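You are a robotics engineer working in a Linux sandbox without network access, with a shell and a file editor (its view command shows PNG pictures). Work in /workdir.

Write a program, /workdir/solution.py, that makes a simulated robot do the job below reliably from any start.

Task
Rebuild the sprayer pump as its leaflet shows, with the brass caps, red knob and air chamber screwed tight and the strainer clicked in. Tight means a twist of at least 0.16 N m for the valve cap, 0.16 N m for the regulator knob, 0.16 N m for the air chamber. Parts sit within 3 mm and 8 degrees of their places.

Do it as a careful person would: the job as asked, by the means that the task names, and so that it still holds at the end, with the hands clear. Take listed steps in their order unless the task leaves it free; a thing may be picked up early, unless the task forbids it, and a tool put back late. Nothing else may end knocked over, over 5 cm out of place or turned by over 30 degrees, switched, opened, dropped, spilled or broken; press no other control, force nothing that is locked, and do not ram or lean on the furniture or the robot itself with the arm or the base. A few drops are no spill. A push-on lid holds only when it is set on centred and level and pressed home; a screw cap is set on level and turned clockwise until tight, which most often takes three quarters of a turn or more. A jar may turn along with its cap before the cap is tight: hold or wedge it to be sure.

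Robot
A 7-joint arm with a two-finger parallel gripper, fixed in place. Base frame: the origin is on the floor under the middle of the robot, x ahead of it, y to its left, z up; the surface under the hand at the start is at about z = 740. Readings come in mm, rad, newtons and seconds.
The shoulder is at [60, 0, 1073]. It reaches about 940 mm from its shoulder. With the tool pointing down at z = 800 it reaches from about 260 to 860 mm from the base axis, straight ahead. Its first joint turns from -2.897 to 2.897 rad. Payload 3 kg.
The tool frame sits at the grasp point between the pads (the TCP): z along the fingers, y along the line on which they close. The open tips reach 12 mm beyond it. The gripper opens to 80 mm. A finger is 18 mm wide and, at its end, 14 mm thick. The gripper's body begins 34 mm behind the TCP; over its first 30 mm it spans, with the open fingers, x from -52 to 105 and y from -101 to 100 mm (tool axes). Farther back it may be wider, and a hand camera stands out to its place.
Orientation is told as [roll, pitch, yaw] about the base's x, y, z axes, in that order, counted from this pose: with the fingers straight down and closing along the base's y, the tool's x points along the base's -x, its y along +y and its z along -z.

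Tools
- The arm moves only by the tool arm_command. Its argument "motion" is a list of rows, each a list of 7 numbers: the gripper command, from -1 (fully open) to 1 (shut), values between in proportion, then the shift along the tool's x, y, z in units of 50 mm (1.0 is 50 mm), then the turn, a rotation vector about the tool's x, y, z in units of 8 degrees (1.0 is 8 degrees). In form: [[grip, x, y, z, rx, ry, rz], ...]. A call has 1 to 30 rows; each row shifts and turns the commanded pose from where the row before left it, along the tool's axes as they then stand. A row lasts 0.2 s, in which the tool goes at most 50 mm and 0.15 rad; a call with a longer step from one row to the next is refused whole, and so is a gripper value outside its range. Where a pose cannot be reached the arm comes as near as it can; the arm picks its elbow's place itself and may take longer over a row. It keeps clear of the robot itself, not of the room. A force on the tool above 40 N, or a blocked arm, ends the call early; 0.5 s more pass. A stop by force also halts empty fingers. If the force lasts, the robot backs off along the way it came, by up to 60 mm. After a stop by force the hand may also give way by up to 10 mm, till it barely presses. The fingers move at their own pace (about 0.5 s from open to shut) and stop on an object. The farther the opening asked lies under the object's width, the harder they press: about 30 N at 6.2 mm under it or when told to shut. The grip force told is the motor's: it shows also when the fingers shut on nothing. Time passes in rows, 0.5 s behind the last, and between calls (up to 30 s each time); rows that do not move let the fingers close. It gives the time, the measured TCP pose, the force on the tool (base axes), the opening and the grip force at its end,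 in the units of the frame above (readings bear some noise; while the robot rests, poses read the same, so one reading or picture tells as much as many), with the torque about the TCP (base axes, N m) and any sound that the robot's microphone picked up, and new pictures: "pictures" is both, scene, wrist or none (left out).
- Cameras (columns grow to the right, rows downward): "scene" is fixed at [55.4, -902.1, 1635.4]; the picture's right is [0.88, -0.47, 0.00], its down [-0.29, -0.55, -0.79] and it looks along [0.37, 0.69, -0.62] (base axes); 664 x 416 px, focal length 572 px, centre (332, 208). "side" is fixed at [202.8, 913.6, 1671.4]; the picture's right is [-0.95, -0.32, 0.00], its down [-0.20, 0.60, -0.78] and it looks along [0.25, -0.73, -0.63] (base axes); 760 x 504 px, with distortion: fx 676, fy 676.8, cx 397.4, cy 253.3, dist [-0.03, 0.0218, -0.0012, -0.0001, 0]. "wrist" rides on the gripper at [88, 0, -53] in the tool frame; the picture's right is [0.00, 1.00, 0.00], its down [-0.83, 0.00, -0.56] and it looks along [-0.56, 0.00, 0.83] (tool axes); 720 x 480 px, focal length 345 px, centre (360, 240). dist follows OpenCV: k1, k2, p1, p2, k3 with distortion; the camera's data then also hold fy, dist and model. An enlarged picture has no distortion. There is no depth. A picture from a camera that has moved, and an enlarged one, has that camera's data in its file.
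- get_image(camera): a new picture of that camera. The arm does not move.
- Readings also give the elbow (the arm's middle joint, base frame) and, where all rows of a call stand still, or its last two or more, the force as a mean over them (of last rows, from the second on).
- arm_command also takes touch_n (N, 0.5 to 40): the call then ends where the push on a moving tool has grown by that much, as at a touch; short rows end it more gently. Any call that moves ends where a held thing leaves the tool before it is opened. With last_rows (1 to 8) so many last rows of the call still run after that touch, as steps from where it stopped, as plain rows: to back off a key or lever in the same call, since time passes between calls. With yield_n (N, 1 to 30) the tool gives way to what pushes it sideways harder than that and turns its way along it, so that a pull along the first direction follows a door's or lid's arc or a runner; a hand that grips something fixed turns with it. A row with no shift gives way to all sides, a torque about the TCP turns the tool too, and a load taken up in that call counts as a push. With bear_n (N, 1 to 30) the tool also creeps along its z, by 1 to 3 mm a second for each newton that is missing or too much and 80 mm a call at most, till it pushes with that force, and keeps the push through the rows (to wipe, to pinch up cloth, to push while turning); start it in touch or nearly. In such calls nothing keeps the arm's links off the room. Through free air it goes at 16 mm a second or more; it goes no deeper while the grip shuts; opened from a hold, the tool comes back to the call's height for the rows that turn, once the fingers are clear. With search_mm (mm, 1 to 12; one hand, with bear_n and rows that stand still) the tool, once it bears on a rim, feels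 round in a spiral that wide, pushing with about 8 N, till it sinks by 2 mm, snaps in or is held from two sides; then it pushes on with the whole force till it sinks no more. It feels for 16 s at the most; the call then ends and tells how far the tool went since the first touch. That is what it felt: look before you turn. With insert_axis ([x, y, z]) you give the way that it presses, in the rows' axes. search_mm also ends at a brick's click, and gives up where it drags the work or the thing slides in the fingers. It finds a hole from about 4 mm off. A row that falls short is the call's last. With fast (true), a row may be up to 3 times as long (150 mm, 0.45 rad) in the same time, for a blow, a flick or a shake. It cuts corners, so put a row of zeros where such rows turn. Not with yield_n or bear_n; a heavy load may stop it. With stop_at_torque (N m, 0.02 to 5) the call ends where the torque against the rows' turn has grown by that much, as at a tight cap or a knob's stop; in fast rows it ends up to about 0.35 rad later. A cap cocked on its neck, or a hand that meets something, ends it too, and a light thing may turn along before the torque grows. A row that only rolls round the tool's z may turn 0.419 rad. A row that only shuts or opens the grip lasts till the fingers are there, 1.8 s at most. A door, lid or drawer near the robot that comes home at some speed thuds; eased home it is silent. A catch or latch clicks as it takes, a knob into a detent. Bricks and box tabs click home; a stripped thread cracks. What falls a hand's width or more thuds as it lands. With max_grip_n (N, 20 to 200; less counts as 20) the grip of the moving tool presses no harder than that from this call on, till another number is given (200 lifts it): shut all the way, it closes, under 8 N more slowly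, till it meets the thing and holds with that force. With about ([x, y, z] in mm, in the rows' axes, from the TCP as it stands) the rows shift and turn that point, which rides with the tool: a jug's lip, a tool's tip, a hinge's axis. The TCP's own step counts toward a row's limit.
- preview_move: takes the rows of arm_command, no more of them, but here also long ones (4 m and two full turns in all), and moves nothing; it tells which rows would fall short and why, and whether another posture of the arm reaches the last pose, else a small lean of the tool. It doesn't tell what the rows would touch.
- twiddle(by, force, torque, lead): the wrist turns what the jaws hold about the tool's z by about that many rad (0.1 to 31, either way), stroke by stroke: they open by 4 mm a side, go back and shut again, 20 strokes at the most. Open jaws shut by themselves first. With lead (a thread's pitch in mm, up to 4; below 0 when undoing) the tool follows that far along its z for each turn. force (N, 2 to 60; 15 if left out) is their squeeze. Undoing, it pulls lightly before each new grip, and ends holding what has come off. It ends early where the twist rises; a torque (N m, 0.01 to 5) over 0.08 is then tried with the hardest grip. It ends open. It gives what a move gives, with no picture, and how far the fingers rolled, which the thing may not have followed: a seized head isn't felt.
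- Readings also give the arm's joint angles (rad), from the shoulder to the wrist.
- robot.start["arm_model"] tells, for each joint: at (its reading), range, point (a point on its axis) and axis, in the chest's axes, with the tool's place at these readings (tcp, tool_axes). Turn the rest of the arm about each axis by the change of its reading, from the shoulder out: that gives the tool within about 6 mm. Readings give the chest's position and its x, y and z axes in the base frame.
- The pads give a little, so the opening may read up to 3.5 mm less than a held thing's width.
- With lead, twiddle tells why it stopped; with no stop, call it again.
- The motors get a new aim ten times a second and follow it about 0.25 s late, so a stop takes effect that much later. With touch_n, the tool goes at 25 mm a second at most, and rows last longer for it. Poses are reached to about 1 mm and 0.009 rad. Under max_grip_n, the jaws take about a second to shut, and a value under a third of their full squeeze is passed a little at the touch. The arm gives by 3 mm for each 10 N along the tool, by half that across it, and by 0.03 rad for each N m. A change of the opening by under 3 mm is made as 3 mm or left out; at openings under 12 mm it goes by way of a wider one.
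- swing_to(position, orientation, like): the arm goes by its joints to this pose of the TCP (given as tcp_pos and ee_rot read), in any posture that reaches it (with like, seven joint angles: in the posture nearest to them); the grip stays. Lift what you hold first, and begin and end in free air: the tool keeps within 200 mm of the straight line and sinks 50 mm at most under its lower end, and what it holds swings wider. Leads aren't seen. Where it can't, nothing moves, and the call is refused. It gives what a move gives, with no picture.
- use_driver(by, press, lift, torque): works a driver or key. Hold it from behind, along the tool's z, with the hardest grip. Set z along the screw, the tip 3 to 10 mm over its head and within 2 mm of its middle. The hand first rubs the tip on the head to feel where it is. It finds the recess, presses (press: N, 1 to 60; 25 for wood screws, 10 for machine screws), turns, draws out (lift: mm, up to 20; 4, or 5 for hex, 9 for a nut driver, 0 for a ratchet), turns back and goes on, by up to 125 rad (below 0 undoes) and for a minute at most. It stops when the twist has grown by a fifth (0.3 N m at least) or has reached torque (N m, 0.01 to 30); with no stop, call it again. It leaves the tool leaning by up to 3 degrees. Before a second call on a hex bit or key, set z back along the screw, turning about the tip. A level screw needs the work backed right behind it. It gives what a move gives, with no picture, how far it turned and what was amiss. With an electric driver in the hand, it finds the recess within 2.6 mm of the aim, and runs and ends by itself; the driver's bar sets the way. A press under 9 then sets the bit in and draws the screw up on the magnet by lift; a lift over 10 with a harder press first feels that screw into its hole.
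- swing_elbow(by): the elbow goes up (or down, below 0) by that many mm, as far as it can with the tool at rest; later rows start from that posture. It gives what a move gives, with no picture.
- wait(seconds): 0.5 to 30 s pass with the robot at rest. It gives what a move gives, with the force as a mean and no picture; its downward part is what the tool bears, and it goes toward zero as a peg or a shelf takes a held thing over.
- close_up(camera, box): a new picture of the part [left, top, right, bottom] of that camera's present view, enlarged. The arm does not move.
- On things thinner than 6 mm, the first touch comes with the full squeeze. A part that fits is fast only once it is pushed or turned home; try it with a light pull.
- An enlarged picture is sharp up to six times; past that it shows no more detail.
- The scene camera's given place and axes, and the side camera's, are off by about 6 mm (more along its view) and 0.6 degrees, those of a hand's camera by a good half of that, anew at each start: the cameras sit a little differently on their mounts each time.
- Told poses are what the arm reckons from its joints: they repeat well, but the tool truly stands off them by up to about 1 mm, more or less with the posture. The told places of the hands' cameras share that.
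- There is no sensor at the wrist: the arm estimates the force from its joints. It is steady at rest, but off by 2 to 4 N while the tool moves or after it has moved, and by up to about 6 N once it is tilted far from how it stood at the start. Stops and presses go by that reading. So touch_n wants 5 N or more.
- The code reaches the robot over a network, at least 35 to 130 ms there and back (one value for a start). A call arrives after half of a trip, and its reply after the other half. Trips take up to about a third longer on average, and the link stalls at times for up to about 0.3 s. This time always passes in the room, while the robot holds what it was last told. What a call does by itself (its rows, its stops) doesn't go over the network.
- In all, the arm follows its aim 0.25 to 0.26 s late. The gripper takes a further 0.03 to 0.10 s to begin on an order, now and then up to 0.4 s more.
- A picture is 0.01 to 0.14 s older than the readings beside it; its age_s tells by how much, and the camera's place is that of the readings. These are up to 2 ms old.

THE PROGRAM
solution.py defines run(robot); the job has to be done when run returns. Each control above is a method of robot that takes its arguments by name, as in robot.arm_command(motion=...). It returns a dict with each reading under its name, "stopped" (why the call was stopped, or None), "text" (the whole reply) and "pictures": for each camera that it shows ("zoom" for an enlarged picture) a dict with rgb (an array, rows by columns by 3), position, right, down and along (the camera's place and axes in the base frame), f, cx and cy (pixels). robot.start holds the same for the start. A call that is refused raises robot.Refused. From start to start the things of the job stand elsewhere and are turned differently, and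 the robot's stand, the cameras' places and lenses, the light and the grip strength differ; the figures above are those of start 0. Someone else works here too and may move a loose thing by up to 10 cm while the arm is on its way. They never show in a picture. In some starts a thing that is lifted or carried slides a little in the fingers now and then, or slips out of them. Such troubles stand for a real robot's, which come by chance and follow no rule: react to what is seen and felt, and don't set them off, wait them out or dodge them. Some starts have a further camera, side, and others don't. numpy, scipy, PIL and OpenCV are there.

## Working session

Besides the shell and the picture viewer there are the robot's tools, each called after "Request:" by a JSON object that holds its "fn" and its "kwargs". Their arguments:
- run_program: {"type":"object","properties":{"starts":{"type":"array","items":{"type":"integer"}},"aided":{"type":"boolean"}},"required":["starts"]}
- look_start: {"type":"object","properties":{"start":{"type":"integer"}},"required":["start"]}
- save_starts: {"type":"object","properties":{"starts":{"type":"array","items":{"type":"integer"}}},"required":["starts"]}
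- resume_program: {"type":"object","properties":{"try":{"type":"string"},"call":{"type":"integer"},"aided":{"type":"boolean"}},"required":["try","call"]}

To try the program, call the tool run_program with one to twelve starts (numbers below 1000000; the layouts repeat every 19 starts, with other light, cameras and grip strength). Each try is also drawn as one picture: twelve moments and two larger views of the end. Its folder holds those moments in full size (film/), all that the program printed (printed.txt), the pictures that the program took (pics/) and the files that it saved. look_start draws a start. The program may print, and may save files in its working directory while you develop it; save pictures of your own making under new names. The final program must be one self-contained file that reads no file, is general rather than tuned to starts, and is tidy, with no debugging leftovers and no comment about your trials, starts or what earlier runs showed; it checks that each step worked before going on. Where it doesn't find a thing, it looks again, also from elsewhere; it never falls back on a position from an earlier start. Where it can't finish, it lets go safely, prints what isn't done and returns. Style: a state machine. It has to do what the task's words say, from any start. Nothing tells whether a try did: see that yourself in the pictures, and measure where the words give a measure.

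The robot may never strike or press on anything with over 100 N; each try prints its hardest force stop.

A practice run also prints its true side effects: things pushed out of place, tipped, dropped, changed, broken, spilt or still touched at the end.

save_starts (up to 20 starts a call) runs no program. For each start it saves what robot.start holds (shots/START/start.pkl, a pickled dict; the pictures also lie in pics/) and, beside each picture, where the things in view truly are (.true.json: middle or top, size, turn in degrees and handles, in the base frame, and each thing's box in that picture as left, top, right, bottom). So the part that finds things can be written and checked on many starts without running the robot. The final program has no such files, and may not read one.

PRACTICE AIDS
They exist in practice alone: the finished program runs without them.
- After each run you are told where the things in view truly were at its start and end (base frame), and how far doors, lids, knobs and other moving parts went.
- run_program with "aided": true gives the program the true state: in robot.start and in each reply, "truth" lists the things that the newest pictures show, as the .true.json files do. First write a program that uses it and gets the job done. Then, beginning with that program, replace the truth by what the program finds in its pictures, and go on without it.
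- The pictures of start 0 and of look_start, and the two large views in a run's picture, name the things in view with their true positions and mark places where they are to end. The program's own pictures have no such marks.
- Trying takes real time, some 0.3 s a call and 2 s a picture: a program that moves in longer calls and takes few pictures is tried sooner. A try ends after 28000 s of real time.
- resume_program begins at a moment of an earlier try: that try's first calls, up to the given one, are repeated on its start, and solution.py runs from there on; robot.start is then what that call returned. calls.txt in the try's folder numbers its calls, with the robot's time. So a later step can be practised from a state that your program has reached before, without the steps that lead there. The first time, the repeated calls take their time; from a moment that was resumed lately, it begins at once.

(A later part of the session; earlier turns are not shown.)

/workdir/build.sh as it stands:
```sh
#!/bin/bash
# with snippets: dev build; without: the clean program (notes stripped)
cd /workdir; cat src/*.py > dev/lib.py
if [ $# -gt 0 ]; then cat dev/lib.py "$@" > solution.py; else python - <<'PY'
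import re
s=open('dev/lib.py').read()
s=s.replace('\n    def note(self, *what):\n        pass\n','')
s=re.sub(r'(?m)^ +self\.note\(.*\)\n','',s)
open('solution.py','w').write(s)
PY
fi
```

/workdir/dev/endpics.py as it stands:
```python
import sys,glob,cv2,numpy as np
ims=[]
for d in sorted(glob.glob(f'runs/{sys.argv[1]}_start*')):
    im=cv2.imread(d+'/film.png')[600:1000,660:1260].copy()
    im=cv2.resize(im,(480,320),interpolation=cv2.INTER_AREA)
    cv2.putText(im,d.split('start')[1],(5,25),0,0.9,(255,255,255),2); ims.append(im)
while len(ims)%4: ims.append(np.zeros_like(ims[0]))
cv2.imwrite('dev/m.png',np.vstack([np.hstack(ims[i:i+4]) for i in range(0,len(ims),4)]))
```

Request:
{"fn": "run_program", "kwargs": {"starts": [141,138,149,150], "aided": true}}

```text
start 141: the program ran to its end; ended at 1911 s after 1085 calls; force stops 0; side effects: none; picture: runs/086_start141/film.png
truly, at the start (base frame, mm): valve seat middle [575.0, 302.0, 744.0], turned 104.0 degrees; valve ball middle [511.0, -45.0, 748.0], turned 85.0 degrees; valve seat middle [696.0, 333.0, 744.0], turned -82.0 degrees; valve ball middle [539.0, 23.0, 748.0], turned 8.0 degrees; valve seat middle [543.0, 85.0, 744.0], turned 33.0 degrees; valve ball middle [712.0, 228.0, 748.0], turned 95.0 degrees; valve seat middle [505.0, 315.0, 744.0], turned -68.0 degrees; valve ball middle [538.0, 130.0, 748.0], turned 11.0 degrees; valve cage middle [590.0, 181.0, 751.0], turned -85.0 degrees; valve cage middle [401.0, 241.0, 751.0], turned 20.0 degrees; valve cage middle [738.0, 151.0, 751.0], turned 20.0 degrees; regulator plunger middle [504.0, 215.0, 754.0], turned -74.0 degrees; regulator spring middle [874.0, 210.0, 751.0], turned -172.0 degrees; sealing ring middle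 [680.0, -235.0, 757.0], turned -90.0 degrees; valve cap middle [776.0, 81.0, 751.0], turned 49.0 degrees; valve cap middle [606.0, -289.0, 751.0], turned -112.0 degrees
truly, at the end (base frame, mm): valve seat middle [630.0, -60.0, 766.0], turned 96.0 degrees; valve ball middle [630.0, -60.0, 776.0], turned 83.0 degrees; valve seat middle [630.0, -124.0, 766.0], turned -104.0 degrees; valve ball middle [630.0, 4.0, 776.0], turned 14.0 degrees; valve seat middle [698.0, 13.0, 766.0], turned 30.0 degrees; valve ball middle [698.0, 13.0, 776.0], turned 138.0 degrees; valve seat middle [630.0, 4.0, 766.0], turned -66.0 degrees; valve ball middle [630.0, -124.0, 776.0], turned -8.0 degrees; valve cage middle [631.0, 4.0, 782.0], turned -93.0 degrees; valve cage middle [630.0, -124.0, 782.0], turned 14.0 degrees; valve cage middle [630.0, -60.0, 782.0], turned 12.0 degrees; regulator plunger middle [698.0, 12.0, 798.0], turned -76.0 degrees; regulator spring middle [698.0, 11.0, 805.0], turned 164.0 degrees; sealing ring middle [698.0, -60.0, 777.0], turned -86.0 degrees; valve cap middle [630.0, 4.0, 786.0], turned 44.0 degrees; valve cap middle [630.0, -60.0, 786.0], turned -122.0 degrees
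insert: the seat has slid in the fingers
insert: the part has slipped out of the fingers
the strainer is not where it was
insert: the part has slipped out of the fingers

start 138: the program ran to its end; ended at 1765 s after 973 calls; force stops 2, the hardest at 41 N; side effects: none; picture: runs/086_start138/film.png
truly, at the start (base frame, mm): valve seat middle [780.0, -282.0, 744.0], turned -59.0 degrees; valve ball middle [763.0, 67.0, 748.0], turned 72.0 degrees; valve seat middle [723.0, 21.0, 744.0], turned 82.0 degrees; valve ball middle [606.0, 179.0, 748.0], turned 167.0 degrees; valve seat middle [568.0, -332.0, 744.0], turned 83.0 degrees; valve ball middle [779.0, -102.0, 748.0], turned -4.0 degrees; valve seat middle [539.0, -108.0, 744.0], turned -130.0 degrees; valve ball middle [735.0, -360.0, 748.0], turned -168.0 degrees; valve cage middle [803.0, 179.0, 751.0], turned -177.0 degrees; valve cage middle [793.0, -230.0, 751.0], turned 64.0 degrees; valve cage middle [863.0, 76.0, 751.0], turned 132.0 degrees; regulator plunger middle [785.0, -161.0, 754.0], turned 134.0 degrees; regulator spring middle [931.0, 146.0, 751.0], turned 134.0 degrees; sealing ring middle [680.0, -385.0, 757.0], turned -90.0 degrees; valve cap middle [455.0, -397.0, 751.0], turned -150.0 degrees; valve cap middle [477.0, -230.0, 751.0], turned 87.0 degrees
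truly, at the end (base frame, mm): valve seat middle [630.0, -210.0, 766.0], turned -54.0 degrees; valve ball middle [630.0, -274.0, 776.0], turned 52.0 degrees; valve seat middle [630.0, -146.0, 766.0], turned 76.0 degrees; valve ball middle [698.0, -138.0, 776.0], turned 168.0 degrees; valve seat middle [698.0, -138.0, 766.0], turned 101.0 degrees; valve ball middle [630.0, -210.0, 776.0], turned -19.0 degrees; valve seat middle [630.0, -274.0, 766.0], turned -134.0 degrees; valve ball middle [630.0, -146.0, 776.0], turned -159.0 degrees; valve cage middle [631.0, -210.0, 782.0], turned 180.0 degrees; valve cage middle [630.0, -146.0, 782.0], turned 68.0 degrees; valve cage middle [631.0, -274.0, 782.0], turned 121.0 degrees; regulator plunger middle [698.0, -137.0, 798.0], turned 141.0 degrees; regulator spring middle [697.0, -137.0, 805.0], turned 52.0 degrees; sealing ring middle [698.0, -210.0, 777.0], turned -85.0 degrees; valve cap middle [630.0, -274.0, 786.0], turned -145.0 degrees; valve cap middle [630.0, -210.0, 786.0], turned 84.0 degrees

start 149: the program ran to its end; ended at 1798 s after 997 calls; force stops 0; side effects: none; picture: runs/086_start149/film.png
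truly, at the start (base frame, mm): valve seat middle [691.0, 161.0, 744.0], turned -30.0 degrees; valve ball middle [515.0, 209.0, 748.0], turned 28.0 degrees; valve seat middle [762.0, 146.0, 744.0], turned -149.0 degrees; valve ball middle [745.0, 56.0, 748.0], turned -62.0 degrees; valve seat middle [563.0, 9.0, 744.0], turned 148.0 degrees; valve ball middle [535.0, 164.0, 748.0], turned -123.0 degrees; valve seat middle [706.0, 259.0, 744.0], turned -69.0 degrees; valve ball middle [605.0, 162.0, 748.0], turned -170.0 degrees; valve cage middle [771.0, 266.0, 751.0], turned -172.0 degrees; valve cage middle [745.0, 317.0, 751.0], turned 171.0 degrees; valve cage middle [765.0, 201.0, 751.0], turned -66.0 degrees; regulator plunger middle [797.0, 53.0, 754.0], turned 81.0 degrees; regulator spring middle [442.0, 219.0, 751.0], turned -109.0 degrees; sealing ring middle [680.0, -235.0, 757.0], turned -90.0 degrees; valve cap middle [508.0, -7.0, 751.0], turned 21.0 degrees; valve cap middle [577.0, -200.0, 751.0], turned -115.0 degrees
truly, at the end (base frame, mm): valve seat middle [630.0, 4.0, 766.0], turned -31.0 degrees; valve ball middle [630.0, -124.0, 776.0], turned 41.0 degrees; valve seat middle [630.0, -60.0, 766.0], turned -162.0 degrees; valve ball middle [630.0, 4.0, 776.0], turned -65.0 degrees; valve seat middle [698.0, 13.0, 766.0], turned 155.0 degrees; valve ball middle [698.0, 13.0, 776.0], turned 93.0 degrees; valve seat middle [630.0, -124.0, 766.0], turned -72.0 degrees; valve ball middle [630.0, -60.0, 776.0], turned -177.0 degrees; valve cage middle [630.0, 4.0, 782.0], turned -175.0 degrees; valve cage middle [630.0, -124.0, 782.0], turned 171.0 degrees; valve cage middle [630.0, -60.0, 782.0], turned -68.0 degrees; regulator plunger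 middle [698.0, 12.0, 798.0], turned 94.0 degrees; regulator spring middle [698.0, 11.0, 805.0], turned -116.0 degrees; sealing ring middle [698.0, -60.0, 777.0], turned -85.0 degrees; valve cap middle [630.0, 4.0, 786.0], turned 23.0 degrees; valve cap middle [630.0, -60.0, 786.0], turned -137.0 degrees
the valve cage seems to have been moved
the valve cage is not where it was

start 150: the program ran to its end; ended at 1790 s after 975 calls; force stops 0; side effects: none; picture: runs/086_start150/film.png
truly, at the start (base frame, mm): valve seat middle [536.0, 213.0, 744.0], turned 10.0 degrees; valve ball middle [779.0, 206.0, 748.0], turned 66.0 degrees; valve seat middle [565.0, -114.0, 744.0], turned -72.0 degrees; valve ball middle [563.0, 284.0, 748.0], turned 114.0 degrees; valve seat middle [709.0, 223.0, 744.0], turned -167.0 degrees; valve ball middle [569.0, -208.0, 748.0], turned 158.0 degrees; valve seat middle [532.0, -14.0, 744.0], turned 84.0 degrees; valve ball middle [826.0, 362.0, 748.0], turned 98.0 degrees; valve cage middle [642.0, 375.0, 751.0], turned 38.0 degrees; valve cage middle [776.0, 92.0, 751.0], turned -4.0 degrees; valve cage middle [428.0, 55.0, 751.0], turned -47.0 degrees; regulator plunger middle [755.0, -155.0, 754.0], turned -29.0 degrees; regulator spring middle [733.0, 287.0, 751.0], turned 95.0 degrees; sealing ring middle [680.0, -185.0, 757.0], turned -90.0 degrees; valve cap middle [785.0, -354.0, 751.0], turned -75.0 degrees; valve cap middle [572.0, -353.0, 751.0], turned -93.0 degrees
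truly, at the end (base frame, mm): valve seat middle [698.0, 62.0, 766.0], turned 1.0 degrees; valve ball middle [630.0, -74.0, 776.0], turned 81.0 degrees; valve seat middle [630.0, -74.0, 766.0], turned -121.0 degrees; valve ball middle [630.0, 54.0, 776.0], turned 109.0 degrees; valve seat middle [630.0, 54.0, 766.0], turned -167.0 degrees; valve ball middle [630.0, -10.0, 776.0], turned 170.0 degrees; valve seat middle [630.0, -10.0, 766.0], turned 88.0 degrees; valve ball middle [698.0, 62.0, 776.0], turned 110.0 degrees; valve cage middle [630.0, -10.0, 782.0], turned 34.0 degrees; valve cage middle [630.0, 55.0, 782.0], turned -6.0 degrees; valve cage middle [630.0, -74.0, 782.0], turned -53.0 degrees; regulator plunger middle [699.0, 62.0, 798.0], turned -18.0 degrees; regulator spring middle [699.0, 63.0, 805.0], turned 87.0 degrees; sealing ring middle [698.0, -10.0, 777.0], turned -84.0 degrees; valve cap middle [630.0, -74.0, 786.0], turned -76.0 degrees; valve cap middle [630.0, 54.0, 786.0], turned -94.0 degrees
```

```bash
cd /workdir && for s in 141 138 149 150; do echo == $s; grep -E "TURNS|tight|LEAN|!!" runs/086_start$s/log.txt | cut -c1-150; done; grep -E "^  #" runs/086_start138/log.txt | grep -v -i "touch\|twiddle" | cut -c1-200 | head -5; python dev/endpics.py 086
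```

```text
== 141
!! 113 insert: the seat has slid in the fingers
725s #481 cap tight True z793.4 o35.8 F[-1.0,-0.0,-1.0] twist 0.14
TURNS after valve cap [(0,44.0)]
!! 505 insert: the part has slipped out of the fingers
926s #565 cap tight True z795.1 o35.9 F[0.0,-0.0,1.0] twist 0.24
TURNS after valve cap [(0,44.0),(1,-122.0)]
1167s #677 cap tight True z793.7 o35.8 F[-0.0,1.0,1.0] twist -0.01
TURNS after valve cap [(0,44.0),(1,-122.0)]
TURNS after regulator plunger [(0,44.0),(1,-122.0)]
1311s #781 spring LEAN 0.3 [0.3,-0.9] truth1 ([0.2,-1.2,-0.2],1)
TURNS after regulator spring [(0,44.0),(1,-122.0)]
1532s #866 knob tight True z810.7 o37.7 F[1.0,-0.0,2.0] twist 0.16
TURNS after regulator knob [(0,44.0),(1,-122.0)]
!! 900 the strainer is not where it was
TURNS after strainer [(0,44.0),(1,-122.0)]
TURNS after sealing ring [(0,44.0),(1,-122.0)]
!! 1012 insert: the part has slipped out of the fingers
1897s #1073 chamber tight True z829.7 o43.6 F[-0.0,-0.0,1.0] twist 0.19
TURNS after air chamber [(0,44.0),(1,-122.0)]
== 138
749s #462 cap tight True z794.4 o36.0 F[-1.0,-1.0,-1.0] twist 0.29
TURNS after valve cap []
900s #521 cap tight True z794.0 o36.1 F[-2.0,1.0,-1.0] twist 0.34
TURNS after valve cap [(1,84.0)]
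1053s #584 cap tight True z793.6 o35.8 F[0.0,1.0,-2.0] twist 0.25
TURNS after valve cap [(1,84.0),(2,-145.0)]
TURNS after regulator plunger [(1,84.0),(2,-145.0)]
1199s #686 spring LEAN 2.9 [-0.3,1.0] truth2 ([-0.1,1.8,-0.2],2)
TURNS after regulator spring [(1,84.0),(2,-145.0)]
1380s #749 knob tight True z812.0 o37.7 F[0.0,1.0,-1.0] twist 0.28
TURNS after regulator knob [(1,84.0),(2,-145.0)]
TURNS after strainer [(1,84.0),(2,-145.0)]
TURNS after sealing ring [(1,84.0),(2,-145.0)]
1752s #961 chamber tight True z830.3 o43.9 F[-2.0,-1.0,-1.0] twist 0.26
TURNS after air chamber [(1,84.0),(2,-145.0)]
== 149
!! 297 the valve cage seems to have been moved
!! 302 the valve cage is not where it was
723s #447 cap tight True z793.2 o36.1 F[1.0,-1.0,-2.0] twist -0.01
TURNS after valve cap [(0,23.0)]
876s #510 cap tight True z794.5 o35.8 F[-0.0,1.0,-1.0] twist 0.15
TURNS after valve cap [(0,23.0),(1,-137.0)]
1080s #603 cap tight True z793.2 o35.8 F[1.0,-3.0,0.0] twist 0.15
TURNS after valve cap [(0,23.0),(1,-137.0)]
TURNS after regulator plunger [(0,23.0),(1,-137.0)]
1189s #685 spring LEAN 6.0 [-0.0,-1.0] truth6 ([0.1,-2.5,-0.8],6)
1208s #700 spring LEAN 1.5 [0.5,-0.9] truth2 ([0.1,-1.5,0.2],2)
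TURNS after regulator spring [(0,23.0),(1,-137.0)]
1383s #767 knob tight True z810.9 o37.5 F[1.0,-0.0,0.0] twist 0.16
TURNS after regulator knob [(0,23.0),(1,-137.0)]
TURNS after strainer [(0,23.0),(1,-137.0)]
TURNS after sealing ring [(0,23.0),(1,-137.0)]
1786s #985 chamber tight True z829.5 o43.6 F[1.0,-0.0,-0.0] twist 0.20
TURNS after air chamber [(0,23.0),(1,-137.0)]
== 150
711s #444 cap tight True z793.6 o35.5 F[-0.0,-2.0,-1.0] twist 0.37
TURNS after valve cap [(0,-94.0)]
880s #511 cap tight True z794.4 o36.0 F[1.0,-1.0,-2.0] twist 0.21
TURNS after valve cap [(0,-94.0)]
1086s #601 cap tight True z793.2 o36.0 F[-0.0,-1.0,-1.0] twist 0.39
TURNS after valve cap [(0,-94.0),(2,-76.0)]
TURNS after regulator plunger [(0,-94.0),(2,-76.0)]
1205s #681 spring LEAN 1.3 [0.8,0.5] truth1 ([1.2,0.8,-0.4],1)
TURNS after regulator spring [(0,-94.0),(2,-76.0)]
1405s #755 knob tight True z810.8 o37.8 F[0.0,-1.0,0.0] twist 0.41
TURNS after regulator knob [(0,-94.0),(2,-76.0)]
TURNS after strainer [(0,-94.0),(2,-76.0)]
TURNS after sealing ring [(0,-94.0),(2,-76.0)]
1777s #963 chamber tight True z829.5 o43.8 F[1.0,-0.0,-0.0] twist 0.29
TURNS after air chamber [(0,-94.0),(2,-76.0)]
  #56 arm_command stopped in row 6: the force on the tool passed its limit at 41 N (the readings are from after the stop); the c {}
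  #817 arm_command None {'heard': 'snap'}
```

View /workdir/dev/m.png

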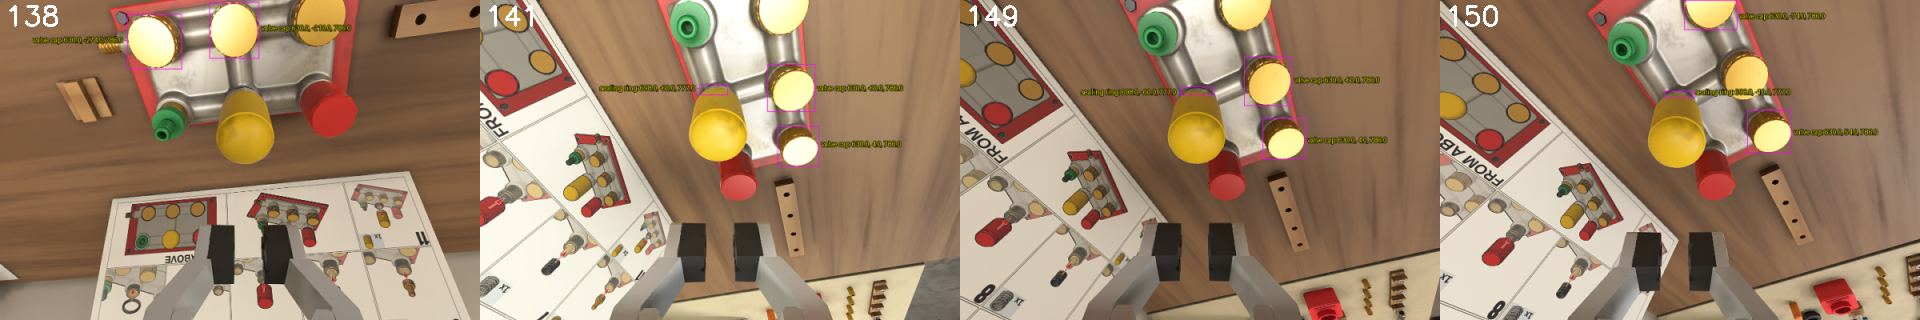

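```bash
cd /workdir && sed -n '/def twiddle/,$p' src/20_arm.py; awk '$1>=440 && $1<=449' runs/086_start149/trace.txt | cut -c1-210;  awk '$1>=672 && $1<=678' runs/086_start141/trace.txt | cut -c1-210
```

```text
    def twiddle(self, **how):
        """Turns what stands between the fingers; gives the reason why it stopped, if it did."""
        stopped = self.read(self.robot.twiddle(**how))["stopped"]
        self.take_stock()
        self.width = self.opening
        return stopped

    def roll_to(self, angle):
        """Turns the hand about its own axis till the last joint stands at an angle."""
        turn = angle - self.joints[6]
        count = int(abs(turn) / 0.3) + 1
        stopped = self.send([self.row(turn=(0.0, 0.0, turn / count))] * count + [self.row()])
        self.take_stock()
        if stopped:
            raise Trouble(stopped)

    def feel_twist(self, least):
        """Grips hard and turns clockwise by small steps; tells whether the thing bears that twist."""
        self.width = 0.0
        self.send([self.row()] * 3)
        idle, twist = self.reply["ft_torque"][2], 0.0
        for _ in range(6):
            stopped = self.send([self.row(turn=(0.0, 0.0, 0.01)), self.row(), self.row()])
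            twist = self.reply["ft_torque"][2] - idle
            if stopped or twist >= least:
                break
        self.take_stock()
        return twist >= least

    def open(self, width):
        self.width, self.span = min(width, 80.0), None
        self.send([self.row()])

    def let_go(self, width, tight):
        """Opens the fingers round a part that is on its thread; tells whether they came off it cleanly.

        A pad that sticks to it draws the hand aside. It is peeled off a tight part with a pull and a small
        clockwise turn, and rocked off a loose one, which would turn along.
        """
        for tries in range(4):
            pos, opening, aim = self.pos, self.opening, self.aim
            self.open(width)
            if apart(self.pos, pos) < 2.0:
                return not tries
            away = 7.0 * np.sign(width - opening) * unit(at_height(pos - self.pos, 0.0))
            moves = [(*away, turn, 0.0) for turn in (0.0, -0.1, -0.2)] if tight else [(0.0, 0.0, 0.0, 0.0, 0.15)]
            self.open(width + 10.0)
            self.follow(*(aim + move for move in moves), rest=1)
            self.follow(aim, rest=1)
        return False

    def close(self, span):
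        """Shuts the fingers firmly on a thing of that width; tells whether they hold such a thing."""
        self.width = span - 7.0
        self.send([self.row()] * 2)
        self.span = span if span - 4.0 < self.opening < span + 2.0 else None
        return self.span is not None

    def seize(self):
        """Shuts the fingers slowly on a thing of any width; tells whether it comes along under a light pull."""
        self.width = 0.0
        jolted = self.send([self.row()] * 4, max_grip_n=20.0)
        self.width = self.opening if jolted else 0.0
        self.send([self.row()], max_grip_n=200.0)
        self.take_stock()
        self.span = 6.0 if self.opening > 3.0 and not jolted else None
        return self.span is not None and not self.lower(self.pos[2] + 20.0, 14.0, 3.0)

    def holding(self):
        return self.span is not None and self.opening > self.span - 4.0
440 694.6 arm_command [] [630.0,4.2,794.2] [0.0,0.003,-0.782] o45.6 g0.0 F[1.2,-1.9,-2.6] T[0.18,0.18,-0.05] j[0.16,0.54,-0.14,2.13,0.16,0.49,0.68]
441 697.0 arm_command [] [630.0,3.7,794.0] [0.004,0.005,1.398] o45.6 g0.1 F[0.3,0.2,0.2] T[-0.12,-0.1,-0.03] j[-0.28,0.56,0.27,2.12,-0.3,0.51,-1.18]
442 704.7 twiddle ['by','force','torque','lead'] [629.8,4.8,793.4] [0.0,0.003,-0.782] o55.6 g0.2 F[-0.5,-2.0,-0.4] T[0.15,-0.22,-0.04] j[0.16,0.54,-0.14,2.13,0.16,0.49,0.68]
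443 705.7 arm_command [] [629.8,4.8,793.5] [0.0,0.003,-0.782] o45.6 g0.2 F[-0.4,-2.0,-0.3] T[0.15,-0.23,-0.03] j[0.16,0.54,-0.14,2.13,0.16,0.49,0.68]
444 708.0 arm_command [] [630.3,5.0,793.4] [0.005,0.004,1.396] o45.6 g0.0 F[-0.4,-3.3,-1.1] T[0.37,0.02,-0.1] j[-0.28,0.56,0.27,2.12,-0.3,0.51,-1.18]
445 720.5 twiddle ['by','force','torque','lead'] [630.4,5.1,793.2] [0.002,0.003,1.094] o55.3 g0.0 F[1.1,-0.5,-2.1] T[-0.05,0.11,-0.23] j[-0.22,0.55,0.22,2.12,-0.24,0.5,-0.92]
446 721.8 arm_command [] [630.4,5.2,793.2] [0.002,0.003,1.094] o36.1 g32.4 F[1.2,-0.5,-2.1] T[-0.03,0.13,-0.24] j[-0.22,0.55,0.22,2.12,-0.24,0.5,-0.92]
447 723.0 arm_command [] [630.4,5.2,793.2] [0.002,0.004,1.093] o36.1 g32.7 F[1.1,-0.8,-2.1] T[-0.03,0.11,-0.01] j[-0.22,0.55,0.22,2.12,-0.24,0.5,-0.92]
448 723.9 arm_command [] [630.4,5.2,793.2] [0.002,0.003,1.084] o46.1 g0.0 F[0.9,-0.9,-1.8] T[-0.02,0.1,-0.22] j[-0.22,0.55,0.21,2.12,-0.24,0.5,-0.91]
449 725.2 arm_command [] [630.0,4.7,823.9] [0.002,0.003,1.084] o46.1 g0.1 F[0.0,-1.2,-0.9] T[0.15,0.03,-0.09] j[-0.24,0.48,0.24,2.14,-0.21,0.55,-0.93]
672 1145.0 twiddle ['by','force','torque','lead'] [630.5,-123.9,794.6] [0.0,0.0,-1.046] o55.4 g0.1 F[-0.1,0.9,-0.1] T[-0.06,0.1,-0.06] j[-0.01,0.57,-0.2,2.07,0.21,0.52,0.69]
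673 1146.0 arm_command [] [630.5,-124.0,794.6] [0.0,0.0,-1.046] o45.5 g0.2 F[-0.1,0.8,0.0] T[-0.05,0.11,-0.06] j[-0.01,0.57,-0.2,2.07,0.21,0.52,0.69]
674 1148.4 arm_command [] [630.3,-123.8,793.7] [0.0,0.003,1.144] o45.5 g0.0 F[0.9,0.2,2.2] T[0.0,0.19,-0.14] j[-0.44,0.57,0.22,2.07,-0.25,0.52,-1.18]
675 1164.3 twiddle ['by','force','torque','lead'] [630.2,-123.3,793.7] [0.0,0.0,0.784] o55.8 g0.0 F[-0.1,1.0,1.1] T[0.0,0.04,-0.22] j[-0.38,0.57,0.15,2.08,-0.17,0.51,-0.88]
676 1165.7 arm_command [] [630.2,-123.4,793.7] [0.0,0.0,0.784] o35.8 g27.0 F[-0.1,0.9,1.1] T[-0.01,0.03,-0.24] j[-0.38,0.57,0.15,2.08,-0.17,0.51,-0.88]
677 1166.8 arm_command [] [630.2,-123.4,793.7] [0.0,0.0,0.782] o35.8 g26.4 F[-0.1,0.6,1.1] T[-0.01,0.03,-0.01] j[-0.38,0.57,0.15,2.08,-0.17,0.51,-0.88]
678 1167.6 arm_command [] [630.2,-123.3,793.7] [0.0,0.0,0.773] o45.7 g0.1 F[0.2,1.3,1.0] T[-0.05,0.06,-0.25] j[-0.37,0.57,0.15,2.08,-0.17,0.51,-0.87]
```

```bash
cd /workdir && ./build.sh && awk 'length>120' solution.py; grep -n "note\|truth\|pickle\|open(" solution.py | grep -v "arm.open\|self.open\|def open" ; python -m pyflakes solution.py 2>/dev/null; python -c "import solution" && wc -l solution.py && cp solution.py dev/solution_087.py && cp -r src dev/src_087; sed -n 1,40p solution.py; df -h . | tail -1
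```

```text
2467 solution.py
"""Rebuilds the sprayer pump from its loose parts, in the order of its leaflet.

Lengths are in mm, angles in rad. The tool is always held with its closing axis level, so that
its orientation is a yaw about the vertical and a pitch about that axis (above 0: camera side up).
"""
from dataclasses import dataclass, field, replace
from enum import Enum, auto
from functools import cached_property, lru_cache
from itertools import islice, product

import cv2
import numpy as np
from scipy.ndimage import gaussian_filter1d, map_coordinates
from scipy.optimize import least_squares
from scipy.spatial import cKDTree
from scipy.spatial.transform import Rotation

# ------------------------------------------------------------------------------------ geometry

UP = np.array([0.0, 0.0, 1.0])
TABLE_Z = 740.0
SHOULDER_X = 60.0
YAW_MIDDLE = 0.78                       # the middle of the last joint's range, counted from the arm's bearing
CAMERA_AT = np.array([88.0, 0.0, -53.0])
CAMERA_AXES = np.array([[0.0, -0.827, -0.562], [1.0, 0.0, 0.0], [0.0, -0.562, 0.827]])
TIP = 12.0                              # how far the fingertips reach beyond the TCP


def unit(v):
    return v / np.linalg.norm(v, axis=-1, keepdims=True)


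def wrap(angle):
    return (angle + np.pi) % (2 * np.pi) - np.pi


def level(angle):
    """The level unit vector of a bearing."""
    return np.array([np.cos(angle), np.sin(angle), 0.0])

/dev/vda        252G  8.4G   73G  11% /
```

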